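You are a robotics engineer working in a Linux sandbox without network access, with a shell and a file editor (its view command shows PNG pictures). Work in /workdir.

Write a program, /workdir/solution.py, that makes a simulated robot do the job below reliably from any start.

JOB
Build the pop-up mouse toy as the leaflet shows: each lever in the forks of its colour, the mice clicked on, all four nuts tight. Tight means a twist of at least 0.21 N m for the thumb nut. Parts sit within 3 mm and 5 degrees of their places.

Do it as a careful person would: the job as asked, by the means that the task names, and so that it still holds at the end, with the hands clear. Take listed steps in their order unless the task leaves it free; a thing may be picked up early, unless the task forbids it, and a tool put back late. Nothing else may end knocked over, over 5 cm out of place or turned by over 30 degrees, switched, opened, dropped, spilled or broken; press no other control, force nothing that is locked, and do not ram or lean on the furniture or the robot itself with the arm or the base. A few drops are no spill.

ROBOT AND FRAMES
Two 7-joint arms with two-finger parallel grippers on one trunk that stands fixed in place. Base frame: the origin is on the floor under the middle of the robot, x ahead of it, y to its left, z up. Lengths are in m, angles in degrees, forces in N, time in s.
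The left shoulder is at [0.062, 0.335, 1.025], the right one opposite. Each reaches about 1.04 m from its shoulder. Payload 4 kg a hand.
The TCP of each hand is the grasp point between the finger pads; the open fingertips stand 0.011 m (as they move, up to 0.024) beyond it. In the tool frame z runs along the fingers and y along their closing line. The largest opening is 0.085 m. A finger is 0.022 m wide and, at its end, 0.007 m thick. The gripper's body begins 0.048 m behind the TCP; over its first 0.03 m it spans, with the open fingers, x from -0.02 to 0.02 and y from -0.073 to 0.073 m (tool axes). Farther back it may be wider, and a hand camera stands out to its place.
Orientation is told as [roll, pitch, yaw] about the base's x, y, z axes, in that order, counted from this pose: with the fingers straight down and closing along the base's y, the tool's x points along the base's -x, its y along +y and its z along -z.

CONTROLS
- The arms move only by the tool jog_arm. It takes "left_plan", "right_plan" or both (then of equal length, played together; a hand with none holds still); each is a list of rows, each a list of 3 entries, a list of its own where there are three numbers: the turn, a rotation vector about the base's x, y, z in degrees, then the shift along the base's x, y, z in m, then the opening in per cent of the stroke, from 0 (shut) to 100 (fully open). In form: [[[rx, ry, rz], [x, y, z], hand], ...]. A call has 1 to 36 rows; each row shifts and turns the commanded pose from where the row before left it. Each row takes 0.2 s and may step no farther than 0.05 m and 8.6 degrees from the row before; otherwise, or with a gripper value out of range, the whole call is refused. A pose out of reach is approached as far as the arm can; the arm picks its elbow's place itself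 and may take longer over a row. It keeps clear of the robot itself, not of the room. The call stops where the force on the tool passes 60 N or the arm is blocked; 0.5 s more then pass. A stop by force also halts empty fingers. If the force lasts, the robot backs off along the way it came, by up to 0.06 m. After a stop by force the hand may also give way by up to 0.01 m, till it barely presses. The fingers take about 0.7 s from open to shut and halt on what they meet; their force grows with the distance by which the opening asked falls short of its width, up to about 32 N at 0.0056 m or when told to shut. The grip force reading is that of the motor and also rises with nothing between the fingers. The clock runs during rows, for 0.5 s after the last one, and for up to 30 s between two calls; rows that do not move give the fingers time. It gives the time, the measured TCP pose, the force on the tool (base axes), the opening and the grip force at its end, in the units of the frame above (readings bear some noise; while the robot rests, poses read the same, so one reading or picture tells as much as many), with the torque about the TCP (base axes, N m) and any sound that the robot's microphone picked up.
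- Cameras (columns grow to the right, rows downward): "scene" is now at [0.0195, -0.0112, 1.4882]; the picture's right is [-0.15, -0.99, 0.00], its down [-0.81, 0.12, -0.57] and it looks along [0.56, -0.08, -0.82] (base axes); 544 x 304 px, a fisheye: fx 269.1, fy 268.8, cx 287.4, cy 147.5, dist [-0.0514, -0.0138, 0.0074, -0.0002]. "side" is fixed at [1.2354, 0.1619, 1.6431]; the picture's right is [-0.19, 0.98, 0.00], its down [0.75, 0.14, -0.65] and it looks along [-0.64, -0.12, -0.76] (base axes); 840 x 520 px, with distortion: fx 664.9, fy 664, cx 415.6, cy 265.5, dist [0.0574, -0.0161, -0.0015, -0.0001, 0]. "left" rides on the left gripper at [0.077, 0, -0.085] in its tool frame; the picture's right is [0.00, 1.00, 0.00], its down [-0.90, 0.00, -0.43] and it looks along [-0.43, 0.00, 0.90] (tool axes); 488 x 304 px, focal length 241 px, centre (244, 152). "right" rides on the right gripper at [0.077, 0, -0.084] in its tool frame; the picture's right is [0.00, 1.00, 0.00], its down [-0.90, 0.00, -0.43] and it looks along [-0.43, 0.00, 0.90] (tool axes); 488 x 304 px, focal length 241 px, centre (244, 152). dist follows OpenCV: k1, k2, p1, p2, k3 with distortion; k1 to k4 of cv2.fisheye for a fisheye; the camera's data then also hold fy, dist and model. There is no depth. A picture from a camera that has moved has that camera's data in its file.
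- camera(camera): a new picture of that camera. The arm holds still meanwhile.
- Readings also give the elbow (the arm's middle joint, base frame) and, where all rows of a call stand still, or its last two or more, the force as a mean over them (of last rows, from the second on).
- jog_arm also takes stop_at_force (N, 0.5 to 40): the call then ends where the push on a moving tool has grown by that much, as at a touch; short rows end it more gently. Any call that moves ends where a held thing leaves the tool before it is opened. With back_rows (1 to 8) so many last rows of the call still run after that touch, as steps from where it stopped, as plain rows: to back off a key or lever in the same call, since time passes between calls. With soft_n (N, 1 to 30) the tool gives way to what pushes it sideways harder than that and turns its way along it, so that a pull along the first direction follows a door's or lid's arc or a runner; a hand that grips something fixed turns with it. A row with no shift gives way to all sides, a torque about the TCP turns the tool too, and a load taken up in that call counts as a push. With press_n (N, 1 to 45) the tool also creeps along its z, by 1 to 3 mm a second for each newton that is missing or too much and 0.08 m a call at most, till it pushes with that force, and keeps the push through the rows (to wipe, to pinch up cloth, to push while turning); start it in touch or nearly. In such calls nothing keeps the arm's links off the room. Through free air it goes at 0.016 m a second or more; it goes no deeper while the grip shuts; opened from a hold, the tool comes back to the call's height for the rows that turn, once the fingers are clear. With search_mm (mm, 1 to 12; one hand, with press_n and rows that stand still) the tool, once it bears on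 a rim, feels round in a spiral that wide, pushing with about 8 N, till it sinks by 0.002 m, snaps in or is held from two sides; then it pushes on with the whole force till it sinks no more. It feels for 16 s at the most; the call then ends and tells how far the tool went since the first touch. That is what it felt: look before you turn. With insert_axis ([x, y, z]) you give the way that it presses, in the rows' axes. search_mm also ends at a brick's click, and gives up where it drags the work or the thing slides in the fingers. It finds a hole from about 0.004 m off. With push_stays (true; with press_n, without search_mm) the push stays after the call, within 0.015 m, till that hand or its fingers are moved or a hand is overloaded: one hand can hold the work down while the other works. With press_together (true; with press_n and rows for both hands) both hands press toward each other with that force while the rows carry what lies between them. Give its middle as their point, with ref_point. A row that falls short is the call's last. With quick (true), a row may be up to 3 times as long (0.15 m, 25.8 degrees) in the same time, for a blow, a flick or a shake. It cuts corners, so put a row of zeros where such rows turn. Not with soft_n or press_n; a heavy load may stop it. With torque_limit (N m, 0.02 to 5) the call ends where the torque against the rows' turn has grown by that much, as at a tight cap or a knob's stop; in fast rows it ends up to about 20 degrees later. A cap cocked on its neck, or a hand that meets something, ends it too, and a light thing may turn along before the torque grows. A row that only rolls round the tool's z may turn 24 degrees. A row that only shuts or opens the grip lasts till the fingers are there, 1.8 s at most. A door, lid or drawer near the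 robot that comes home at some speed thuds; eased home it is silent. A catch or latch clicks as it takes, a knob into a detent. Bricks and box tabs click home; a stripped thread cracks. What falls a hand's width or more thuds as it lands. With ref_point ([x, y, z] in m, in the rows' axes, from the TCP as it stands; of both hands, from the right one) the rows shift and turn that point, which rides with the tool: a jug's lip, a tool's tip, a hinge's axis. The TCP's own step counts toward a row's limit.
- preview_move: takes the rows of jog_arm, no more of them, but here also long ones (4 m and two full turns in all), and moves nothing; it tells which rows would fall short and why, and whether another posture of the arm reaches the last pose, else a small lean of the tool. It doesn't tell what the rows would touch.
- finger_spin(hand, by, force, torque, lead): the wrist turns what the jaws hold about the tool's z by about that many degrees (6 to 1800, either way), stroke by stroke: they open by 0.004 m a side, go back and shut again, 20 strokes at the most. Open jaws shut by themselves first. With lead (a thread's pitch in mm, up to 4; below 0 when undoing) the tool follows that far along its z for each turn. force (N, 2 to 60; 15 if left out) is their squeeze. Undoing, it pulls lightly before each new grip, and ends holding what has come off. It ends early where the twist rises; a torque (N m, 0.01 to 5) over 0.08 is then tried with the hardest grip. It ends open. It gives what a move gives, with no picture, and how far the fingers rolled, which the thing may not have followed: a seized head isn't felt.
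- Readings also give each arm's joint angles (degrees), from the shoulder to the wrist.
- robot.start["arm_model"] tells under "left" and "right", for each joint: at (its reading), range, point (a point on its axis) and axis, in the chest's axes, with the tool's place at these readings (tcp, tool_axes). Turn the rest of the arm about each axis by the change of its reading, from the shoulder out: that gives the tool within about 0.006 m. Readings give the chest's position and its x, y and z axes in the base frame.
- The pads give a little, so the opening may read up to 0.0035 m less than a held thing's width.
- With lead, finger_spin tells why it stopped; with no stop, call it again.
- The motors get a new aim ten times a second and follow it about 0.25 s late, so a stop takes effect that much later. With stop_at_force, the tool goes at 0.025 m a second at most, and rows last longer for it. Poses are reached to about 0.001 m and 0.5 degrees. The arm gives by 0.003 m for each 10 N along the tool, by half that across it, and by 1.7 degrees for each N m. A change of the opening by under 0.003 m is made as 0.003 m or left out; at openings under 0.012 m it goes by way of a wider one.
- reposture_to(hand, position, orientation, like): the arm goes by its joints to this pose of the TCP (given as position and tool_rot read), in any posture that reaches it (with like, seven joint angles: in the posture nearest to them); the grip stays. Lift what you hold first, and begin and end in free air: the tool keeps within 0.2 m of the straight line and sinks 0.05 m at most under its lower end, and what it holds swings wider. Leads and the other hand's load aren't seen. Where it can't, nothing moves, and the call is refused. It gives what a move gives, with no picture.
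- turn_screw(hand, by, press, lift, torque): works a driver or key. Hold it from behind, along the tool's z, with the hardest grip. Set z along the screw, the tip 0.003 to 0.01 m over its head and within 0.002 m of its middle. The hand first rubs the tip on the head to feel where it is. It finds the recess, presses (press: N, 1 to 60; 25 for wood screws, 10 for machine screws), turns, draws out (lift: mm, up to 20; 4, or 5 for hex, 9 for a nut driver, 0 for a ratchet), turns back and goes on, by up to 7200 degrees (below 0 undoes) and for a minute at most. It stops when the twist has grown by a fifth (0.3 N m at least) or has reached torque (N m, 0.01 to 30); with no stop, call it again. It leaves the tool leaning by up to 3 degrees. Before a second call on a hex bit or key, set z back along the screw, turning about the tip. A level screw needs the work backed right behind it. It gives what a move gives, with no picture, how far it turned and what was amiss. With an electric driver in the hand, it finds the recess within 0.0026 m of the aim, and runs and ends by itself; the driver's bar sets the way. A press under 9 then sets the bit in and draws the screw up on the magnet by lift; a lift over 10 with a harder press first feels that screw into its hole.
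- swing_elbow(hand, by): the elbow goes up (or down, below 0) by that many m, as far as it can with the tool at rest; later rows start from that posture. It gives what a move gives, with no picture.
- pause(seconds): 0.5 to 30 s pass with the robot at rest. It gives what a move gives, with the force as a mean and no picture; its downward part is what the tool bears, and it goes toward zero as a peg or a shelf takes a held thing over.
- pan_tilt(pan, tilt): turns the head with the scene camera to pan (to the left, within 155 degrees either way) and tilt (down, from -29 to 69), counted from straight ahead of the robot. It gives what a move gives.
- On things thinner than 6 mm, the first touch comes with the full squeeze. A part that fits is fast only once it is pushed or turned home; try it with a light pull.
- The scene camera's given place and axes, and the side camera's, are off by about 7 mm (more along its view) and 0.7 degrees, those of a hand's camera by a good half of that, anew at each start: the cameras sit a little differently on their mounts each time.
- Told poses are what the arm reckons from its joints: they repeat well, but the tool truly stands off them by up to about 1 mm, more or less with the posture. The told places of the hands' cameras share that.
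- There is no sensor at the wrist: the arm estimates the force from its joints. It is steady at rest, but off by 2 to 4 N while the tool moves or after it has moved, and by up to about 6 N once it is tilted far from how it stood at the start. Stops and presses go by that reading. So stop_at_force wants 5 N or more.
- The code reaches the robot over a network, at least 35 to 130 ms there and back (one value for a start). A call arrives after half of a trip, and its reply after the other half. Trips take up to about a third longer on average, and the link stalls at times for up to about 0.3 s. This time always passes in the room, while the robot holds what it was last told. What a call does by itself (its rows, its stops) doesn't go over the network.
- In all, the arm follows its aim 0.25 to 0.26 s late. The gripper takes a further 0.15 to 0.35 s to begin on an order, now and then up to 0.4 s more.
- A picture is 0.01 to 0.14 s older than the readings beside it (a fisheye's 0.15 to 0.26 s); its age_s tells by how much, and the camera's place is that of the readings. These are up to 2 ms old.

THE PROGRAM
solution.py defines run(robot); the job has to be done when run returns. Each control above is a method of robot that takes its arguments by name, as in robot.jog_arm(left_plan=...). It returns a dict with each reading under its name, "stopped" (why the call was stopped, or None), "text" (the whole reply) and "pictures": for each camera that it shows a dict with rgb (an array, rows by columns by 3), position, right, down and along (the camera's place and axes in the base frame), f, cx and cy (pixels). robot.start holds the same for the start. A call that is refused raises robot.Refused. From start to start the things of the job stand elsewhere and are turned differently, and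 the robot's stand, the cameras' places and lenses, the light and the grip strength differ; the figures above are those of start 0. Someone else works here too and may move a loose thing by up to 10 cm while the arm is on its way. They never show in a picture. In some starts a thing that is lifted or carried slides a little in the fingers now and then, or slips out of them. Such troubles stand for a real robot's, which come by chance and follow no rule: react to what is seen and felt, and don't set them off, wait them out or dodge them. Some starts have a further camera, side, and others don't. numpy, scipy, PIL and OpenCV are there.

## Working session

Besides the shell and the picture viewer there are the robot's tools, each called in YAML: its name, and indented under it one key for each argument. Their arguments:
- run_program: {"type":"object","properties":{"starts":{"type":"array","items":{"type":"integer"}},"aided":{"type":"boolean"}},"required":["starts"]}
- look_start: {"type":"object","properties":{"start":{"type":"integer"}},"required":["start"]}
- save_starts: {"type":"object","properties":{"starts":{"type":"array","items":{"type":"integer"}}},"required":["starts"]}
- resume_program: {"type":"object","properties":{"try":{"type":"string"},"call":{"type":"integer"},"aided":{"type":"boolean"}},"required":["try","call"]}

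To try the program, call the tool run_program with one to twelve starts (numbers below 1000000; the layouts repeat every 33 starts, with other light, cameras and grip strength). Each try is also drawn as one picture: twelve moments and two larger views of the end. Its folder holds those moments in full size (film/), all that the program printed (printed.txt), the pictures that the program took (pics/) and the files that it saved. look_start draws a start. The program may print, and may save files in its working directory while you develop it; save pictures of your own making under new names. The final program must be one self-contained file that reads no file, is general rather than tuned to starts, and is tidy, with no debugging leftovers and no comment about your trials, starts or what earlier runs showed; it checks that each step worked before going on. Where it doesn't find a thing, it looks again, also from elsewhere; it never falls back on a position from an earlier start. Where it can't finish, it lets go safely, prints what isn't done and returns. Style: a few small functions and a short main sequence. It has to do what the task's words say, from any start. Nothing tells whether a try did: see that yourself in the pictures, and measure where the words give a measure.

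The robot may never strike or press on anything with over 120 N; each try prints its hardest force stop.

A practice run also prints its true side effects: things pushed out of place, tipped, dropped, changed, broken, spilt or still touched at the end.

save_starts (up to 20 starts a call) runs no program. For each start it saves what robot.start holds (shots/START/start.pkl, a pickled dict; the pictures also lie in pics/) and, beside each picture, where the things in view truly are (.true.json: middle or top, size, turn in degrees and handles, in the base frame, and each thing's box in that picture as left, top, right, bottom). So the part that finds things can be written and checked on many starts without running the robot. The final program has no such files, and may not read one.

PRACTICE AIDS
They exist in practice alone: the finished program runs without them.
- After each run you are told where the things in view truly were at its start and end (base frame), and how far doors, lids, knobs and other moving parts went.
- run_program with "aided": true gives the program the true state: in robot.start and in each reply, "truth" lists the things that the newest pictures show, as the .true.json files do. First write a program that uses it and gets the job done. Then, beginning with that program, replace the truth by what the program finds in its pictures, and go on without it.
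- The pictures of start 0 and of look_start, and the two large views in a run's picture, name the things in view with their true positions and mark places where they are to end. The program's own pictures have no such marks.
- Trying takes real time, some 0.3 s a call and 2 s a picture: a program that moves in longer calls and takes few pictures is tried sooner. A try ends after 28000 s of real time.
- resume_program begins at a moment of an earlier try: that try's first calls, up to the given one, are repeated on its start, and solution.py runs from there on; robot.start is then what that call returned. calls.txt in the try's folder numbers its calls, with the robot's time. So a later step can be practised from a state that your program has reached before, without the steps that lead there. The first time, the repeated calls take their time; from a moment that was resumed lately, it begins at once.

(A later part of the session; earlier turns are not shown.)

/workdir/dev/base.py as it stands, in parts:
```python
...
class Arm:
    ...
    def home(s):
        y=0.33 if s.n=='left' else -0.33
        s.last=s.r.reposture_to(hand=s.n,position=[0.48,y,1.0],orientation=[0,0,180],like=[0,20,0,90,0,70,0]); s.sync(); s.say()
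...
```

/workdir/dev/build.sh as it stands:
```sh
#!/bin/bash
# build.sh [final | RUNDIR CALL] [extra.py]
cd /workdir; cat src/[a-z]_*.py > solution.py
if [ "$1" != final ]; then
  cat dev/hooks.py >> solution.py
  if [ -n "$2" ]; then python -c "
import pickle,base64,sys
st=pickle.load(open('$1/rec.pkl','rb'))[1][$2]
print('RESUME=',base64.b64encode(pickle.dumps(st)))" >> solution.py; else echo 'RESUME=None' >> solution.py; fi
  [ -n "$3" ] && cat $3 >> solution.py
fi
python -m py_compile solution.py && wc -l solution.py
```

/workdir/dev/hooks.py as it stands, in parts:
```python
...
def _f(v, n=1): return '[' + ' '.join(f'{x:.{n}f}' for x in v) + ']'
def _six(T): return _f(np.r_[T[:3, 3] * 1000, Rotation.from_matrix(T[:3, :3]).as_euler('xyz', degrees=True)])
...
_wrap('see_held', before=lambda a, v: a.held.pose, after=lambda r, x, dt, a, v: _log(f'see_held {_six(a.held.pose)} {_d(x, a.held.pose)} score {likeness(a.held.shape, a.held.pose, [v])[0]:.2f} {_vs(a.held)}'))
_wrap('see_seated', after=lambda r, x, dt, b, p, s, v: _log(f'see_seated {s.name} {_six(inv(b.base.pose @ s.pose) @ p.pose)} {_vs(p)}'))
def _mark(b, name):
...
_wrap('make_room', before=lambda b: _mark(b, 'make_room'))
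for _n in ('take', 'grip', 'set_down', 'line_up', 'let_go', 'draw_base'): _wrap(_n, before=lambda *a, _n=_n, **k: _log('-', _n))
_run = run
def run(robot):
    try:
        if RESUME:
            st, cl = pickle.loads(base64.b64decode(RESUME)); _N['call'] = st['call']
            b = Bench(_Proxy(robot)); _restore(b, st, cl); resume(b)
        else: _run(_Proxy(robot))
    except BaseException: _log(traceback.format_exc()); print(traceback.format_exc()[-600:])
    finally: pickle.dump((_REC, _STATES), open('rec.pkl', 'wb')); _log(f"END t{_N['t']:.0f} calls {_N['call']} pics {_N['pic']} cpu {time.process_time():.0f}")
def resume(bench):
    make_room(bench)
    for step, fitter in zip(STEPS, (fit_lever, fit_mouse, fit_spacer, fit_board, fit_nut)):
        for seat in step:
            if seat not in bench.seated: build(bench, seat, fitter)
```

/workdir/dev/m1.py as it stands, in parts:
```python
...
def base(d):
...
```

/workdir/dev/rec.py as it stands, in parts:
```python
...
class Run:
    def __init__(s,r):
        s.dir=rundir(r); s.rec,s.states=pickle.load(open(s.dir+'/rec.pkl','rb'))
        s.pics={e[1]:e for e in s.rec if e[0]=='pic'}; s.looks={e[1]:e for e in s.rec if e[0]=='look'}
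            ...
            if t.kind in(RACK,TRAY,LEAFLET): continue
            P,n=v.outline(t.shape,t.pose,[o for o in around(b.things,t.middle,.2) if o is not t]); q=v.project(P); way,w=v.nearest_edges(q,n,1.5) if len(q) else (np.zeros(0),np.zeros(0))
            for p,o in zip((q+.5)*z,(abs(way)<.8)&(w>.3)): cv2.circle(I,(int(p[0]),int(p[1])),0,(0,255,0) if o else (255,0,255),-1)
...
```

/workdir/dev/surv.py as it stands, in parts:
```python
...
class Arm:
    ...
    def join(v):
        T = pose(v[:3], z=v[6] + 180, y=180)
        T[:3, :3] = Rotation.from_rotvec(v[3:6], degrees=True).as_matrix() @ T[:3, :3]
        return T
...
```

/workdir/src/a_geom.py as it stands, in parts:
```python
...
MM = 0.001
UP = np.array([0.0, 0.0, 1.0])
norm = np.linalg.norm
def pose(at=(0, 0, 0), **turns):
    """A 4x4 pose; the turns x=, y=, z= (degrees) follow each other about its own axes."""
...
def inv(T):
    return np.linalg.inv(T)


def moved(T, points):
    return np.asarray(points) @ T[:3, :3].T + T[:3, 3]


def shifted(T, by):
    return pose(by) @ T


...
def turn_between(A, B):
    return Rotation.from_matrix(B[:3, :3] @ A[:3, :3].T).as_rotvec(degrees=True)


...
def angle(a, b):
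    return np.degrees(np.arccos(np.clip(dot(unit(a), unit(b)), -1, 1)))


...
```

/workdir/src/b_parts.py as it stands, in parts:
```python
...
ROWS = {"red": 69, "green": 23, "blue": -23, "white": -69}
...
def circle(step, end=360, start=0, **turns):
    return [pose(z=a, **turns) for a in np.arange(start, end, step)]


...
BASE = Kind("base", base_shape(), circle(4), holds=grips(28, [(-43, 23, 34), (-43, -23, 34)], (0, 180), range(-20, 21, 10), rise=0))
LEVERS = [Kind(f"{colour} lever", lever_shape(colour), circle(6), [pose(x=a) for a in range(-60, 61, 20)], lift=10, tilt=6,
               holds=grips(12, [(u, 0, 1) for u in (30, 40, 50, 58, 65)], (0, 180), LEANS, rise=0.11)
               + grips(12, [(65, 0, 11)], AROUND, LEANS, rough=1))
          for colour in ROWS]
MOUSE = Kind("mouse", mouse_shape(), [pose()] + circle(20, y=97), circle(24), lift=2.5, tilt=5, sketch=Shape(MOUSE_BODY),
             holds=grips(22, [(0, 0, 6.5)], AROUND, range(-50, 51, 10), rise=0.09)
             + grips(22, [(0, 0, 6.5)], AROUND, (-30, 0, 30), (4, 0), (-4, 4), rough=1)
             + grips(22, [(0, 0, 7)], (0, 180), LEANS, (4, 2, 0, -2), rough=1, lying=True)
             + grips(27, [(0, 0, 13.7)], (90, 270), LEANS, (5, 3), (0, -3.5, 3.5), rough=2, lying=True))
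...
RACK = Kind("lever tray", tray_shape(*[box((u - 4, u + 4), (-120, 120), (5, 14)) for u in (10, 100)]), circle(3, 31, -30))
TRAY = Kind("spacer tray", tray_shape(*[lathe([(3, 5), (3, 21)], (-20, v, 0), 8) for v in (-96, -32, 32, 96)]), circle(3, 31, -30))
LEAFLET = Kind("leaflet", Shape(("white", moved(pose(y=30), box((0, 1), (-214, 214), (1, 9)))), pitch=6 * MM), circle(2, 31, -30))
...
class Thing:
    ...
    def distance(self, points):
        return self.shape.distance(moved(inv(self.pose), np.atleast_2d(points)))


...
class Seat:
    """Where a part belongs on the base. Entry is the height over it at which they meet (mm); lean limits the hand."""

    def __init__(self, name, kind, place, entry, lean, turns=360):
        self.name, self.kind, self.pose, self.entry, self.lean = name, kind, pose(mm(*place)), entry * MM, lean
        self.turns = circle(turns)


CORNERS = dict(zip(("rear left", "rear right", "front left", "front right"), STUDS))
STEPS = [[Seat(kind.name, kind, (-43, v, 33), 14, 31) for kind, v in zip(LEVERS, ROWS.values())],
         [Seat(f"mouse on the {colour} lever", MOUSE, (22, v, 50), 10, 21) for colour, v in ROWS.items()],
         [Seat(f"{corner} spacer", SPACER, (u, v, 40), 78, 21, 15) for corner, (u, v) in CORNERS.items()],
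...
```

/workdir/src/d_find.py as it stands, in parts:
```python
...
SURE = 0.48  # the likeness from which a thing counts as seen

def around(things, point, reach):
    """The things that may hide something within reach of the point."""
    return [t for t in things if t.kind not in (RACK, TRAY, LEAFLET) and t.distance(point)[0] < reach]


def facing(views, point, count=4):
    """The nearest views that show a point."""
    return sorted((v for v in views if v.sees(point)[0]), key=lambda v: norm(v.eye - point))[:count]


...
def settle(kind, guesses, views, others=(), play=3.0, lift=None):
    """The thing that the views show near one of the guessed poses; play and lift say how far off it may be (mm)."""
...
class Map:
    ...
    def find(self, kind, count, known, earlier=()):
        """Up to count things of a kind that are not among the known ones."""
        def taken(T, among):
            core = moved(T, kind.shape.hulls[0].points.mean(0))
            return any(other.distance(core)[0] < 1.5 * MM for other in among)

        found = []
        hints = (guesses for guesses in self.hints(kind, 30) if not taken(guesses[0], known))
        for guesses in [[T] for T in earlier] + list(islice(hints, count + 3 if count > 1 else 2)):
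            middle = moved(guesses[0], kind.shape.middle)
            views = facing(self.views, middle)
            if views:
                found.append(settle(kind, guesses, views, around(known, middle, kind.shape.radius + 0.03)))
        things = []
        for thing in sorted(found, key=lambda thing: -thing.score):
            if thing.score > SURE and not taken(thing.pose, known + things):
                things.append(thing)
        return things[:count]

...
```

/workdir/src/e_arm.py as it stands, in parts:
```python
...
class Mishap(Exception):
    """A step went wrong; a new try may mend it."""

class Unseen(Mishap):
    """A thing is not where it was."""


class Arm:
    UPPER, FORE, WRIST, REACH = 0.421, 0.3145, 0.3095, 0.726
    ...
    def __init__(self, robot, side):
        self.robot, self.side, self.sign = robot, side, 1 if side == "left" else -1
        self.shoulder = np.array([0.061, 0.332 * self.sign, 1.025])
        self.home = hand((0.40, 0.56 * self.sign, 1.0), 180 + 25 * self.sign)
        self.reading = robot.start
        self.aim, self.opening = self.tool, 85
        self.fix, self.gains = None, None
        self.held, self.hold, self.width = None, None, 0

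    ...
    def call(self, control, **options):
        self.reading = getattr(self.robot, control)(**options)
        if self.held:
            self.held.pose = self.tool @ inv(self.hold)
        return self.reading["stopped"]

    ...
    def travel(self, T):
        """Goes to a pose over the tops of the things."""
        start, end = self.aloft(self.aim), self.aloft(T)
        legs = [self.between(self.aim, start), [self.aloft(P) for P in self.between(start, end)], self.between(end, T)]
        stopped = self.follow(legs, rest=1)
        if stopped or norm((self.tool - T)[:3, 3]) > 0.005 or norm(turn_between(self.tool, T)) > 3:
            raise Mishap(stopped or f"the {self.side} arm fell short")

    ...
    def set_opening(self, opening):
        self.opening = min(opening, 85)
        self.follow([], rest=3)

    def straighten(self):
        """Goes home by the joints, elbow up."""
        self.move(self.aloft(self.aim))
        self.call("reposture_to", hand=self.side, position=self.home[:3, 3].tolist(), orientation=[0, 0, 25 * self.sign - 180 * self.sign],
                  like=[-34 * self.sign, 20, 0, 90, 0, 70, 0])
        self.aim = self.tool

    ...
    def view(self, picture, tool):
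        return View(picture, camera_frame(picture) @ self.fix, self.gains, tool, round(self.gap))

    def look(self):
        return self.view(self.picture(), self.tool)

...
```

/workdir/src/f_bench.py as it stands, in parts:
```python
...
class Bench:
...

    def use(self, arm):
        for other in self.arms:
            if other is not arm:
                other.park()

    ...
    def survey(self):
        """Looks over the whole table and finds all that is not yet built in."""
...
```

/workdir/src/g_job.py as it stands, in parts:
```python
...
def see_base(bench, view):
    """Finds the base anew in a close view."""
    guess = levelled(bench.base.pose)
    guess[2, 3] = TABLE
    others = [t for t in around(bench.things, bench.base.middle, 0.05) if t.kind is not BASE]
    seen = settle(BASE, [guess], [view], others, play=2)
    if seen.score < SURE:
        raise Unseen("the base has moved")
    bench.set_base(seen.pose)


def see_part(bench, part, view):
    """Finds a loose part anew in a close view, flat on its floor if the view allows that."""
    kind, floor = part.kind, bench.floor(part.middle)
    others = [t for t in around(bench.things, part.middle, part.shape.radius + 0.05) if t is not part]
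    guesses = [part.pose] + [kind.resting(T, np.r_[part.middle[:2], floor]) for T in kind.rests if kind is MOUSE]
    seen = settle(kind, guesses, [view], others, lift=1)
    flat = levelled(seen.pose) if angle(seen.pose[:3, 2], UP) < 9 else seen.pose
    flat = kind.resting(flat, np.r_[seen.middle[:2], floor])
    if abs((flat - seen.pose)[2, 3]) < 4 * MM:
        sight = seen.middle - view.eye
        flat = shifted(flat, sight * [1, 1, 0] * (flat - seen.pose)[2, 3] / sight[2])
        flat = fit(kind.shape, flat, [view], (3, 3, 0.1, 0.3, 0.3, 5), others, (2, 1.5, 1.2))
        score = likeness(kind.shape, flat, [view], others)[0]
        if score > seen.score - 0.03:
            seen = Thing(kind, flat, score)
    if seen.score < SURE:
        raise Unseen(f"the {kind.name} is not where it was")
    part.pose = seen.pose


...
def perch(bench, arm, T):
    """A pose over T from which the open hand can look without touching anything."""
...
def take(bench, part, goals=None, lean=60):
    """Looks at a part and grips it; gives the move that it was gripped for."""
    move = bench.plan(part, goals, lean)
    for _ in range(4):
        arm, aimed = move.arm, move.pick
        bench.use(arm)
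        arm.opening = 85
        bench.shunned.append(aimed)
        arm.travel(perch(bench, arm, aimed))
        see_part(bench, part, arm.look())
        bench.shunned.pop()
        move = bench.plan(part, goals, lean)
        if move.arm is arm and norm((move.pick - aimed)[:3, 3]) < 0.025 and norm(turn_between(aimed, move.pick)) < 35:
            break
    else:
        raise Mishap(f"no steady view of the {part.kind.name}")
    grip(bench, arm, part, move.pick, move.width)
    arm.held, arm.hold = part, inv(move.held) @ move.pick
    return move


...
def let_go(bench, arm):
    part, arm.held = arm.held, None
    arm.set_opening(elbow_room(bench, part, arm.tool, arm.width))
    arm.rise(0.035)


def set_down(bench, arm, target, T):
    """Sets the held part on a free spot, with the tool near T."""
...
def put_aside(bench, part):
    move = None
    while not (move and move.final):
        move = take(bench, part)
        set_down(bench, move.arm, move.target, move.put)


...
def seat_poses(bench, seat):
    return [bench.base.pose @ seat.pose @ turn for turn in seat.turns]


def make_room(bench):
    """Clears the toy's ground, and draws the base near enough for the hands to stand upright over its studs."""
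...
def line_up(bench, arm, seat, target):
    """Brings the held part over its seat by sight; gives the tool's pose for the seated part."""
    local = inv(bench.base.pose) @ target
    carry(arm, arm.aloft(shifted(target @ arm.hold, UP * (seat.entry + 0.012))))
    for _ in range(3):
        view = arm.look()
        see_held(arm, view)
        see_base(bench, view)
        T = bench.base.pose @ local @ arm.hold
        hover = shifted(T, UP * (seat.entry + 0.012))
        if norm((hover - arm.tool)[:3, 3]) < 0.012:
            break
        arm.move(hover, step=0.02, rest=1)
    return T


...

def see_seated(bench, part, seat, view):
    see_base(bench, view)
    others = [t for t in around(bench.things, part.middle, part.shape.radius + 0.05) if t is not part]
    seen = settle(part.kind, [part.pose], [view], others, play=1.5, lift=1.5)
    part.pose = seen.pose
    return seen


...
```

View /tmp/d.png

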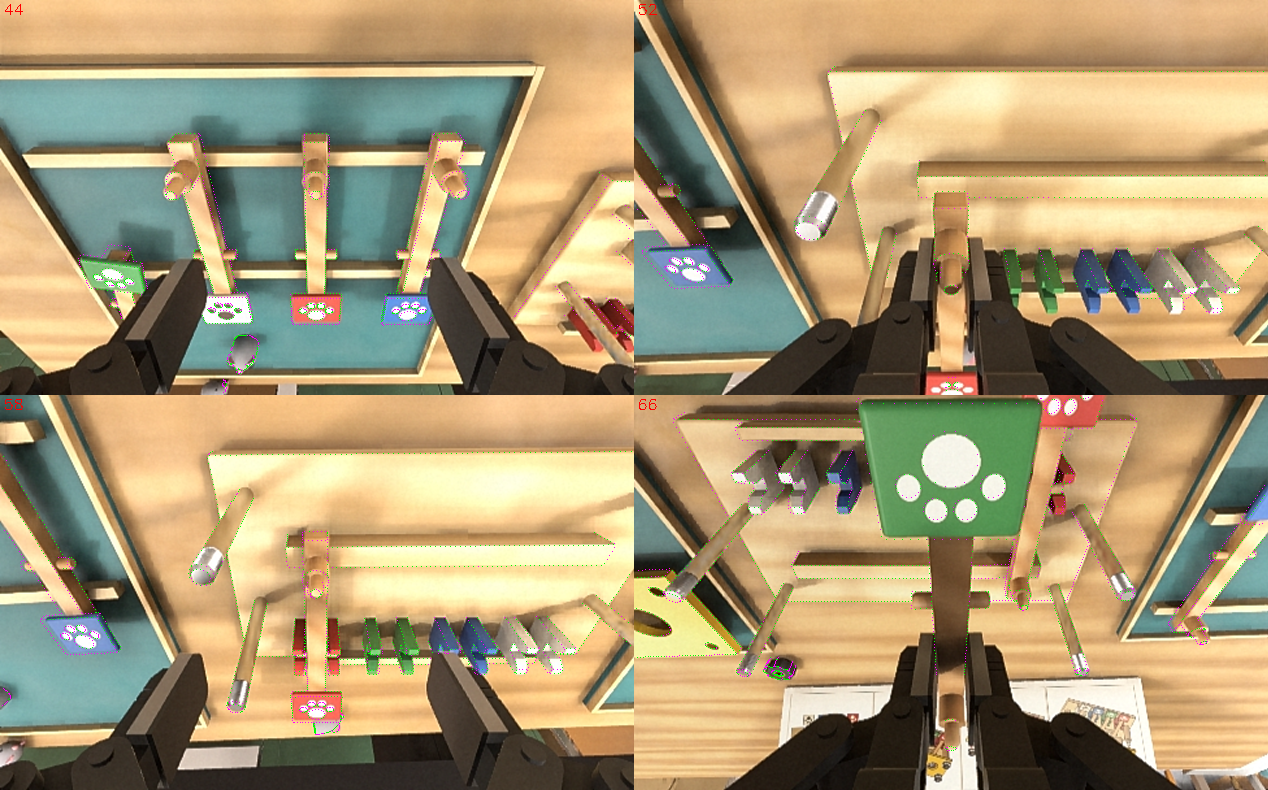

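```bash
cd /workdir && python - <<'EOF'
p='src/d_find.py'; s=open(p).read()
old=s[s.index('def around('):s.index('def facing(')]
new='''def screens(things, shape, T, views):
    """The things that may hide a part of this shape in the views."""
    sights = np.vstack([np.linspace(moved(T, shape.middle), view.eye, 20) for view in views])
    return [t for t in things if t.kind not in (RACK, TRAY, LEAFLET) and t.distance(sights).min() < shape.radius + 0.01]


'''
s=s.replace(old,new)
s=s.replace("found.append(settle(kind, guesses, views, around(known, middle, kind.shape.radius + 0.03)))","found.append(settle(kind, guesses, views, screens(known, kind.shape, guesses[0], views)))")
open(p,'w').write(s)
p='src/f_bench.py'; s=open(p).read()
s=s.replace('''    def use(self, arm):''','''    def screens(self, thing, view):
        return screens([t for t in self.things if t is not thing], thing.shape, thing.pose, [view])

    def use(self, arm):''')
open(p,'w').write(s)
p='src/g_job.py'; s=open(p).read()
s=s.replace("others = [t for t in around(bench.things, bench.base.middle, 0.05) if t.kind is not BASE]","others = bench.screens(bench.base, view)")
s=s.replace("others = [t for t in around(bench.things, part.middle, part.shape.radius + 0.05) if t is not part]","others = bench.screens(part, view)")
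s=s.replace('''    local = inv(bench.base.pose) @ target
''','''    local = inv(bench.base.pose) @ target
''')
s=s.replace('''    return [bench.base.pose @ seat.pose @ turn for turn in seat.turns]''','''    place = bench.seated[seat.on].pose @ inv(seat.on.pose) if seat.on else bench.base.pose
    return [place @ seat.pose @ turn for turn in seat.turns]''')
open(p,'w').write(s)
p='src/b_parts.py'; s=open(p).read()
s=s.replace("def __init__(self, name, kind, place, entry, lean, turns=360):","def __init__(self, name, kind, place, entry, lean, turns=360, on=None):").replace("self.turns = circle(turns)","self.turns, self.on = circle(turns), on")
s=s.replace('''STEPS = [[Seat(kind.name, kind, (-43, v, 33), 14, 31) for kind, v in zip(LEVERS, ROWS.values())],
         [Seat(f"mouse on the {colour} lever", MOUSE, (22, v, 50), 10, 21) for colour, v in ROWS.items()],''','''FORKS = [Seat(kind.name, kind, (-43, v, 33), 14, 31) for kind, v in zip(LEVERS, ROWS.values())]
STEPS = [FORKS,
         [Seat(f"mouse on the {fork.name}", MOUSE, (22, v, 50), 10, 21, on=fork) for fork, v in zip(FORKS, ROWS.values())],''')
open(p,'w').write(s)
p='dev/rec.py'; s=open(p).read()
s=s.replace("[o for o in around(b.things,t.middle,.2) if o is not t]","b.screens(t,v)")
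open(p,'w').write(s)
EOF
dev/build.sh runs/009_start101 58
```

```text
1377 solution.py
```

resume_program:
  try: "009_start101"
  call: 58
  aided: true

```text
start 101: the program ran to its end; ended at 277 s after 72 calls; force stops 0; side effects: none; picture: runs/010_start101/film.png
truly, at the start (base frame, m): toy base middle [0.57, 0.102, 0.795], turned -93.0 degrees; red paddle lever middle [0.604, 0.383, 0.78], turned -90.0 degrees; green paddle lever middle [0.531, 0.522, 0.777], turned 76.0 degrees; blue paddle lever middle [0.604, 0.319, 0.78], turned -90.0 degrees; white paddle lever middle [0.604, 0.447, 0.78], turned -90.0 degrees; wooden spacer middle [0.474, -0.288, 0.783], turned 46.0 degrees; wooden spacer middle [0.54, -0.163, 0.783], turned -90.0 degrees; wooden spacer middle [0.54, -0.227, 0.783], turned -90.0 degrees; wooden spacer middle [0.551, -0.123, 0.783], turned 66.0 degrees; cheese board middle [0.635, -0.195, 0.775], turned -90.0 degrees; mouse head middle [0.63, 0.615, 0.76], turned 92.0 degrees; mouse head middle [0.47, 0.447, 0.768], turned -90.0 degrees; mouse head middle [0.418, 0.17, 0.76], turned -142.0 degrees; mouse head middle [0.386, 0.487, 0.761], turned 21.0 degrees; thumb nut middle [0.741, -0.069, 0.757], turned -65.0 degrees; thumb nut middle [0.429, -0.208, 0.763], turned 52.0 degrees
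truly, at the end (base frame, m): toy base middle [0.57, 0.102, 0.795], turned -93.0 degrees; red paddle lever middle [0.54, 0.172, 0.795], turned -94.0 degrees; green paddle lever middle [0.537, 0.126, 0.795], turned -93.0 degrees; blue paddle lever middle [0.535, 0.081, 0.795], turned -94.0 degrees; white paddle lever middle [0.532, 0.034, 0.795], turned -93.0 degrees; wooden spacer middle [0.474, -0.288, 0.783], turned 46.0 degrees; wooden spacer middle [0.54, -0.163, 0.783], turned -90.0 degrees; wooden spacer middle [0.54, -0.227, 0.783], turned -90.0 degrees; wooden spacer middle [0.551, -0.123, 0.783], turned 66.0 degrees; cheese board middle [0.635, -0.195, 0.775], turned -90.0 degrees; mouse head middle [0.63, 0.615, 0.76], turned 92.0 degrees; mouse head middle [0.47, 0.447, 0.768], turned -90.0 degrees; mouse head middle [0.485, -0.237, 0.768], turned 106.0 degrees; mouse head middle [0.386, 0.487, 0.761], turned 21.0 degrees; thumb nut middle [0.741, -0.069, 0.757], turned -65.0 degrees; thumb nut middle [0.429, -0.208, 0.763], turned 52.0 degrees
in g
    try: r = f(*a, **k)
             ~^^^^^^^^^
  File "solution.py", line 1265, in build
    move = take(bench, part, seat_poses(bench, seat), seat.lean)
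  File "solution.py", line 1342, in g
    try: r = f(*a, **k)
             ~^^^^^^^^^
  File "solution.py", line 1100, in take
    see_part(bench, part, arm.look())
    ~~~~~~~~^^^^^^^^^^^^^^^^^^^^^^^^^
  File "solution.py", line 1342, in g
    try: r = f(*a, **k)
             ~^^^^^^^^^
  File "solution.py", line 1056, in see_part
    raise Unseen(f"the {kind.name} is not where it was")
<run_path>.Unseen: the mouse is not where it was
```

```bash
cd /workdir && cat > dev/lg.sh <<'EOF'
#!/bin/bash
# lg.sh RUN [from-pattern] : short log
f=$(ls -d /workdir/runs/$1* | head -1)/log.txt
sed -n "/${2:-==}/,\$p" $f | grep -v '^  File\|^    [a-z~^ ]*[(~^:]' | sed 's/left joints allow.*\]//; s/right joints allow.*\]//' | cut -c1-${W:-230}
EOF
chmod +x dev/lg.sh; dev/lg.sh 010 | grep -v '  #\|^- ' | head -70
```

```text
== make_room (state at call 58, t0)
== green lever (state at call 58, t0)
plan 0.5s green lever left w12 pick [515.4 526.1 785.1 180.0 15.3 -13.4] lean 15 put [551.4 125.8 804.4 -179.7 19.6 177.3] lean 20 final True
    settle green lever 0.84 0.5s
see_part green lever [539.7 520.4 764.5 -1.1 4.2 166.6] d[0.1 0.1 -0.5][-0.0 0.5 0.1] err[-0.8 0.5 -2.2] yaw0.6 tilt 4.3/5
plan 0.6s green lever left w12 pick [515.7 526.1 784.8 180.0 15.8 -13.4] lean 16 put [551.4 125.8 804.4 -179.7 19.6 177.3] lean 20 final True
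see_held [528.4 126.9 866.4 -0.8 0.1 -2.6] d[0.5 0.1 0.5][-0.4 -0.1 -0.1] score 0.72 err[0.4 0.7 -1.6] yaw0.4 tilt 0.8/2
    settle base 0.64 0.4s
see_base [570.2 102.3 749.6 0.1 -0.2 -2.8] d[0.4 0.7 0.3][0.3 -0.6 -0.1] err[0.0 0.2 -0.4] yaw0.2 tilt 0.2/0
see_held [527.9 127.3 808.8 -0.5 0.2 -3.0] d[0.1 -0.2 0.3][-0.3 0.1 0.0] score 0.72 err[0.9 -0.1 -2.2] yaw0.0 tilt 0.5/1
    settle base 0.58 0.4s
see_base [569.9 102.1 749.9 0.0 -0.1 -2.8] d[-0.2 -0.2 0.3][-0.0 0.1 -0.0] err[-0.1 0.1 -0.1] yaw0.2 tilt 0.1/0
    settle base 0.60 0.4s
see_base [569.8 102.2 749.8 0.1 -0.1 -2.9] d[-0.2 0.1 -0.1][0.0 0.0 -0.0] err[-0.3 0.2 -0.2] yaw0.1 tilt 0.1/0
    settle green lever 0.81 0.6s
see_seated green lever [0.2 -0.3 -1.0 -0.4 -0.7 -0.0] err[-0.0 0.6 -2.1] yaw0.1 tilt 0.9/0
== blue lever (state at call 74, t150)
plan 0.3s blue lever left w12 pick [635.2 318.4 789.4 180.0 0.4 -0.1] lean 0 put [565.6 79.4 803.8 -179.9 -0.1 -2.9] lean 0 final True
    settle blue lever 0.80 0.4s
see_part blue lever [594.7 318.9 767.5 0.0 -0.0 0.3] d[-0.3 0.4 -1.3][-0.6 -0.5 0.4] err[-0.3 -0.0 -1.5] yaw0.3 tilt 0.0/0
plan 0.3s blue lever left w12 pick [634.7 319.1 788.5 180.0 -0.0 0.3] lean 0 put [565.6 79.4 803.8 -179.9 -0.1 -2.9] lean 0 final True
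see_held [525.4 81.0 865.2 0.1 0.5 -2.6] d[-0.1 -0.3 0.3][0.1 0.5 0.2] score 0.71 err[-0.5 -0.4 -0.9] yaw0.4 tilt 0.5/0
    settle base 0.61 0.4s
see_base [569.3 101.8 749.2 -0.2 0.3 -2.8] d[-0.5 -0.5 -0.5][-0.2 0.4 0.1] err[-0.5 -0.1 -0.8] yaw0.2 tilt 0.4/0
see_held [525.6 80.8 808.1 -0.3 -0.2 -2.4] d[0.6 -0.4 -0.8][-0.2 -0.5 0.5] score 0.73 err[0.6 -0.6 -1.9] yaw0.6 tilt 0.4/0
    settle base 0.61 0.3s
see_base [569.6 102.1 749.4 -0.2 0.1 -2.8] d[0.4 0.3 0.1][0.0 -0.2 -0.0] err[-0.3 0.2 -0.6] yaw0.2 tilt 0.2/0
    settle base 0.63 0.5s
see_base [569.4 102.1 749.3 -0.2 0.3 -2.8] d[-0.2 -0.0 -0.1][0.0 0.1 -0.0] err[-0.3 0.2 -0.7] yaw0.2 tilt 0.3/0
    settle blue lever 0.80 0.6s
see_seated blue lever [-0.1 0.3 -0.1 0.1 -0.3 -0.4] err[-0.6 0.2 -1.5] yaw0.8 tilt 0.1/0
== white lever (state at call 90, t179)
plan 0.5s white lever left w12 pick [648.0 446.3 789.1 180.0 9.9 -0.0] lean 10 put [576.8 32.8 804.2 179.8 10.3 -2.9] lean 10 final True
    settle white lever 0.75 0.3s
see_part white lever [594.6 446.9 767.4 -0.4 -0.0 0.3] d[0.0 0.6 0.1][0.3 0.0 0.3] err[-0.4 0.0 -1.6] yaw0.3 tilt 0.4/0
plan 0.4s white lever left w12 pick [648.0 447.2 789.2 180.0 10.0 0.3] lean 10 put [576.8 32.8 804.2 179.8 10.3 -2.9] lean 10 final True
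see_held [523.2 35.8 865.7 -0.3 0.2 -2.9] d[-0.3 0.1 0.4][0.0 0.2 0.2] score 0.69 err[0.2 0.4 -1.4] yaw0.1 tilt 0.4/0
    settle base 0.64 0.5s
see_base [568.8 102.1 749.1 0.0 0.4 -2.9] d[-0.7 0.0 -0.2][0.2 0.1 -0.1] err[-0.9 0.1 -0.9] yaw0.1 tilt 0.4/0
see_held [522.3 35.5 807.1 -0.1 0.4 -2.9] d[-0.1 -0.4 -0.3][0.1 -0.0 -0.1] score 0.70 err[-0.6 0.0 -1.0] yaw0.1 tilt 0.4/0
    settle base 0.64 0.4s
see_base [569.0 102.0 749.1 -0.1 0.5 -2.8] d[0.2 -0.1 0.0][-0.1 0.1 0.1] err[-0.7 0.1 -0.9] yaw0.2 tilt 0.5/0
    settle base 0.60 0.5s
see_base [569.1 102.1 749.0 -0.1 0.4 -2.9] d[0.2 0.1 -0.1][0.0 -0.1 -0.1] err[-0.5 0.1 -1.0] yaw0.1 tilt 0.4/0
    settle white lever 0.73 0.7s
see_seated white lever [-0.5 -0.5 -0.7 0.1 -0.2 0.4] err[-0.5 0.5 -2.3] yaw0.6 tilt 0.2/0
== mouse on the red lever (state at call 106, t207)
plan 4.5s mouse left w22 pick [418.3 175.1 779.8 180.0 -0.0 89.7] lean 0 put [519.4 425.8 788.0 180.0 -0.0 59.7] lean 0 final False
    settle mouse 0.66 0.8s
see_part mouse [418.5 183.5 762.6 101.1 -26.3 -7.2] d[0.1 1.6 1.6][1.3 48.1 6.6] err[-0.0 0.1 0.3] yaw44.8 tilt 100.0/103
plan 3.3s mouse left w22 pick [418.2 176.8 781.4 180.0 -0.0 87.8] lean 0 put [519.6 425.7 788.0 180.0 -0.0 57.8] lean 0 final False
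plan 1.8s mouse right w22 pick [511.0 412.1 782.9 180.0 -40.0 57.8] lean 40 put [468.0 -147.1 780.5 180.0 40.0 90.0] lean 40 final False
    settle mouse 0.65 0.5s
see_part mouse [522.8 429.1 768.9 -96.1 9.0 144.4] d[-0.4 -2.2 3.1][55.7 60.5 -4.8] err[-0.9 -1.0 2.5] yaw-132.6 tilt 96.0/103
plan 1.1s mouse right w22 pick [509.8 410.3 783.2 180.0 -40.0 55.4] lean 40 put [468.0 -147.1 780.5 180.0 40.0 90.0] lean 40 final False
plan 0.5s mouse left w22 pick [468.0 -160.0 781.6 180.0 0.0 -30.0] lean 0 put [595.5 169.3 826.1 -180.0 0.0 56.7] lean 0 final True
    settle mouse 0.11 0.5s
!! see_part: Unseen the mouse is not where it was
!! take: Unseen the mouse is not where it was
!! build: Unseen the mouse is not where it was
Traceback (most recent call last):
<run_path>.Unseen: the mouse is not where it was

END t277 calls 130 pics 15 cpu 27
```

```bash
cd /workdir && ls -la --time-style=full-iso runs/010_start101 | cut -c30-; ls -la --time-style=full-iso solution.py; dev/lg.sh 010 "mouse on the red" | grep '  #\|^- ' | cut -c1-200; cd dev; python rec.py /tmp/d.png 10 108 119 130
```

```text
4096 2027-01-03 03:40:27.326166062 +0000 .
4096 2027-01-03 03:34:46.726181358 +0000 ..
2421 1970-01-01 00:00:00.000000000 +0000 calls.txt
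4096 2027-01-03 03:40:27.314166063 +0000 film
8214 1970-01-01 00:00:00.000000000 +0000 film.png
4586 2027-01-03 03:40:17.138620769 +0000 log.txt
4096 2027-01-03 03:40:16.593811900 +0000 pics
 601 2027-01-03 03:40:17.134166520 +0000 printed.txt
3536 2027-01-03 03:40:17.138620769 +0000 rec.pkl
8842 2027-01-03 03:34:46.738069714 +0000 solution.py
-rw-r--r-- 1 agent agent 338842 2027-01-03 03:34:16.386182721 +0000 solution.py
- take
  #107 t217 jog_ar l 15  p[418.7 175.4 830.0] r[-0.4 0.0 -90.3] F[0.0 -1.3 -0.2] M[0.34 0.16 0.00] g85.3 q[8 31 -20 114 17 38 -129]  
- grip
  #109 t222 jog_ar l 4  p[418.1 176.3 829.8] r[0.0 -0.1 -92.3] F[-0.4 0.5 -0.3] M[0.19 0.14 -0.13] g36.5 q[8 31 -21 114 17 38 -128]  
  #110 t223 jog_ar l 2  p[418.0 176.8 806.2] r[0.0 -0.1 -92.3] F[0.1 1.5 -1.1] M[-0.20 0.14 0.14] g36.5 q[9 34 -19 116 19 34 -129]  
  #111 t225 jog_ar l 8 {'stop_at_force': 7} p[418.7 177.1 781.3] r[0.0 -0.1 -92.3] F[-1.7 -1.4 -1.1] M[0.24 -0.14 0.09] g36.5 q[11 37 -17 116 20 30 -130]  
  #112 t227 jog_ar l 3  p[418.6 177.1 781.2] r[0.0 -0.1 -92.3] F[-1.0 -1.1 -0.9] M[0.23 -0.07 0.10] g21.3 q[11 37 -17 116 20 30 -130]  
- set_down
  #113 t230 jog_ar l 13  p[520.2 425.9 817.1] r[0.0 0.1 -122.1] F[-0.9 -0.5 -3.1] M[0.09 -0.05 -0.07] g21.3 q[-28 41 -25 99 23 45 -66]  
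  #114 t233 jog_ar l 12 {'stop_at_force': 6} p[519.3 425.7 786.6] r[0.0 0.1 -122.1] F[0.8 0.3 -2.4] M[0.03 0.19 -0.02] g21.3 q[-27 44 -23 100 24 41 -67]  
- let_go
  #115 t235 jog_ar l 3  p[519.2 425.7 786.5] r[0.0 0.1 -122.1] F[0.8 0.4 -2.2] M[0.03 0.19 -0.01] g35.9 q[-27 44 -23 100 24 41 -67]  
  #116 t236 jog_ar l 4  p[519.0 425.8 822.1] r[0.0 0.1 -122.1] F[-2.1 0.9 -1.2] M[-0.10 -0.25 -0.16] g35.9 q[-29 40 -26 99 23 46 -66]  
- take
  #117 t241 jog_ar l 10  p[399.9 560.2 999.8] r[0.2 0.1 -155.0] F[-1.7 0.7 -0.4] M[0.09 -0.33 -0.11] g35.9 q[-64 21 -41 95 15 69 -5]  
  #118 t247 jog_ar r 28  p[510.8 411.7 830.8] r[-0.1 39.9 -122.6] F[1.9 -0.5 -0.7] M[0.24 0.14 0.21] g85.3 q[53 67 -18 48 32 28 -20]  
- grip
  #120 t250 jog_ar r 4  p[510.5 410.1 832.9] r[-0.1 40.1 -124.6] F[0.7 -1.1 0.3] M[0.23 0.06 0.08] g35.9 q[54 66 -16 49 32 28 -23]  
  #121 t251 jog_ar r 2  p[509.6 410.1 808.3] r[-0.1 40.1 -124.6] F[1.0 0.2 1.6] M[0.00 0.14 0.06] g35.9 q[54 68 -14 50 32 25 -24]  
  #122 t254 jog_ar r 8 {'stop_at_force': 7} p[509.9 410.2 783.2] r[-0.1 40.1 -124.6] F[0.3 0.2 1.4] M[-0.06 0.10 0.05] g35.9 q[55 70 -13 50 32 23 -25]  
  #123 t255 jog_ar r 3  p[509.9 410.2 783.6] r[-0.1 40.1 -124.6] F[0.3 0.3 1.9] M[-0.04 0.09 0.05] g21.3 q[55 70 -13 50 32 23 -25]  
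- set_down
  #124 t260 jog_ar r 20  p[468.2 -147.1 813.2] r[0.2 -40.1 -90.1] F[0.6 -0.7 1.3] M[-0.18 0.04 -0.14] g21.3 q[34 55 -16 82 40 82 23]  
  #125 t263 jog_ar r 12 {'stop_at_force': 6} p[467.8 -146.9 784.5] r[0.2 -40.1 -90.1] F[0.0 -1.2 5.3] M[0.14 0.07 0.00] g21.3 q[34 58 -16 82 40 79 22]  
- let_go
  #126 t264 jog_ar r 3  p[468.3 -146.8 783.5] r[0.3 -39.7 -90.1] F[1.1 -1.0 2.8] M[0.09 0.10 -0.08] g35.9 q[34 58 -16 82 40 79 22]  
  #127 t266 jog_ar r 4  p[468.1 -146.6 818.5] r[0.3 -39.6 -90.1] F[1.5 0.4 1.1] M[-0.31 0.19 -0.32] g35.9 q[34 54 -16 82 39 82 24]  
- take
  #128 t271 jog_ar r 20  p[399.5 -560.3 1000.2] r[0.0 0.0 155.1] F[1.1 0.4 0.5] M[-0.12 0.17 -0.05] g35.9 q[-27 16 9 96 -3 68 12]  
  #129 t277 jog_ar l 22  p[468.4 -160.1 831.5] r[-0.2 -0.1 150.1] F[-0.8 1.5 0.4] M[-0.20 -0.13 0.01] g84.8 q[34 62 -43 56 39 74 -40]  
```

View /tmp/d.png

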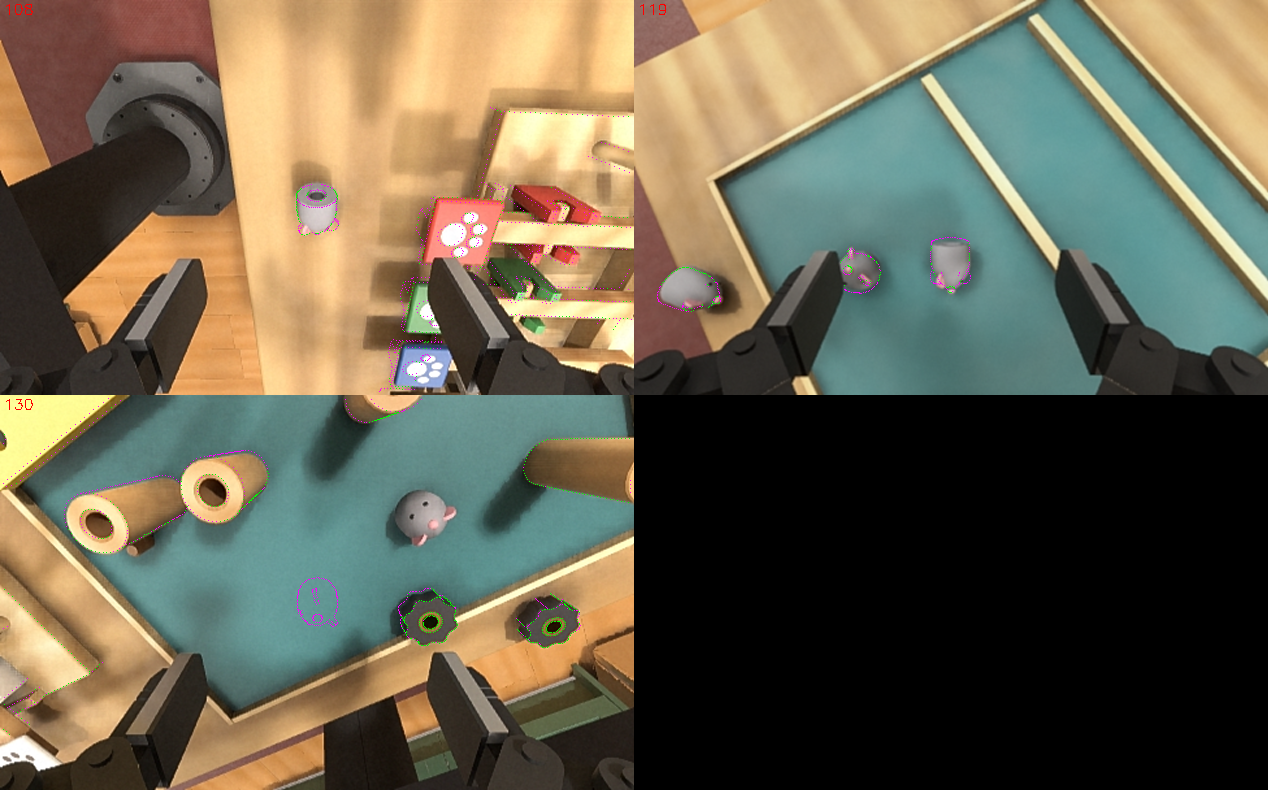

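```bash
cd /workdir && python - <<'EOF'
p='src/g_job.py'; s=open(p).read()
s=s.replace("    arm.held, arm.hold = part, inv(move.held) @ move.pick\n","    arm.held, arm.hold, arm.origin = part, inv(move.held) @ move.pick, move.pick\n")
old=s[s.index('def see_seated('):]
new='''def misfit(bench, part, seat):
    """How far a part is from its seat: across and up (mm), and turned (degrees)."""
    off = [inv(T) @ part.pose for T in seat_poses(bench, seat)]
    turn = angle(off[0][:3, 2], UP) if len(off) > 2 else min(norm(turn_between(np.eye(4), T)) for T in off)
    return norm(off[0][:2, 3]) / MM, off[0][2, 3] / MM, turn


def see_seated(bench, part, seat, view):
    see_base(bench, view)
    part.pose = min(seat_poses(bench, seat), key=lambda T: norm(T - part.pose))
    others = bench.screens(part, view)
    seen = settle(part.kind, [shifted(part.pose, UP * k * seat.entry) for k in (0, 0.5, 1)], [view], others, play=1.5, lift=1.5)
    part.pose = seen.pose
    if seen.score < SURE:
        raise Mishap(f"the {seat.name} is not to be seen in its place")
    return misfit(bench, part, seat)


def build(bench, seat, fitter):
    """Brings a part of the right kind to a seat and fits it there."""
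    parts = [part for part in bench.loose if part.kind is seat.kind]
    if not parts:
        raise Mishap(f"no {seat.kind.name} is to be seen")
    part = min(parts, key=lambda part: norm(part.middle - moved(bench.base.pose, seat.pose[:3, 3])))
    if part.kind is MOUSE and angle(part.pose[:3, 2], UP) > 30:
        put_aside(bench, part)
    for _ in range(4):
        move = take(bench, part, seat_poses(bench, seat), seat.lean)
        if move.final:
            break
        set_down(bench, move.arm, move.target, move.put)
    else:
        raise Mishap(f"the {seat.kind.name} does not come right")
    arm = move.arm
    fitter(bench, arm, seat, line_up(bench, arm, seat, move.target))
    let_go(bench, arm)
    arm.opening = 85
    arm.move(perch(bench, arm, shifted(arm.aim, -UP * 0.035)), rest=3)
    see_seated(bench, part, seat, arm.look())
    bench.loose.remove(part)
    bench.seated[seat] = part


def assemble(bench):
    make_room(bench)
    for step, fitter in zip(STEPS, (fit_lever, fit_mouse, fit_spacer, fit_board, fit_nut)):
        for seat in step:
            if seat not in bench.seated:
                build(bench, seat, fitter)


def clear_hands(bench):
    """Puts back what a hand still holds, and takes both hands home."""
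    for arm in sorted(bench.arms, key=lambda arm: -norm(arm.aim - arm.home)):
        if arm.held and arm.gap > arm.width - 6:
            set_down(bench, arm, arm.origin @ inv(arm.hold), arm.origin)
        arm.held = None
        arm.set_opening(max(arm.opening, arm.width + 6))
        arm.straighten()


def run(robot):
    bench = Bench(robot)
    for _ in range(6):
        try:
            clear_hands(bench)
            bench.survey()
            assemble(bench)
            break
        except (Mishap, robot.Refused) as trouble:
            print(f"Starting over from the last good step: {trouble}.")
    clear_hands(bench)
    undone = [seat.name for step in STEPS for seat in step if seat not in bench.seated]
    print("Not fitted: " + ", ".join(undone) if undone else "The toy is built.")
'''
s=s.replace(old,new)
s=s.replace("raise Unseen","raise Mishap")
s=s.replace('''    for _ in range(4):
        arm.call("finger_spin", hand=arm.side, by=1800, lead=1.25, torque=0.3)
''','''    for _ in range(4):
        if arm.call("finger_spin", hand=arm.side, by=1800, lead=1.25, torque=0.3):
            break
''')
open(p,'w').write(s)
p='src/f_bench.py'; s=open(p).read(); s=s.replace("raise Unseen","raise Mishap"); open(p,'w').write(s)
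p='src/e_arm.py'; s=open(p).read()
s=s.replace('''class Unseen(Mishap):
    """A thing is not where it was."""


''','')
s=s.replace("self.held, self.hold, self.width = None, None, 0","self.held, self.hold, self.origin, self.width = None, None, None, 0")
open(p,'w').write(s)
p='dev/hooks.py'; s=open(p).read()
s=s[:s.index('def resume(bench):')]+'''def resume(bench):
    global Bench
    cls = Bench; Bench = lambda robot: bench
    ch, sv = clear_hands, cls.survey
    def once(b): globals()['clear_hands'] = ch
    def once2(): del bench.survey
    globals()['clear_hands'] = once; bench.survey = once2
    _run(bench.arms[0].robot)
'''
s=s.replace("{_six(inv(b.base.pose @ s.pose) @ p.pose)}","{_six(inv(b.base.pose @ s.pose) @ p.pose)} misfit {_f(r)}")
s=s.replace("('take', 'grip',","('clear_hands', 'take', 'grip',")
s=s.replace("print(traceback.format_exc()[-600:])","print(traceback.format_exc()[-200:])")
open(p,'w').write(s)
EOF
dev/build.sh
```

```text
1411 solution.py
```

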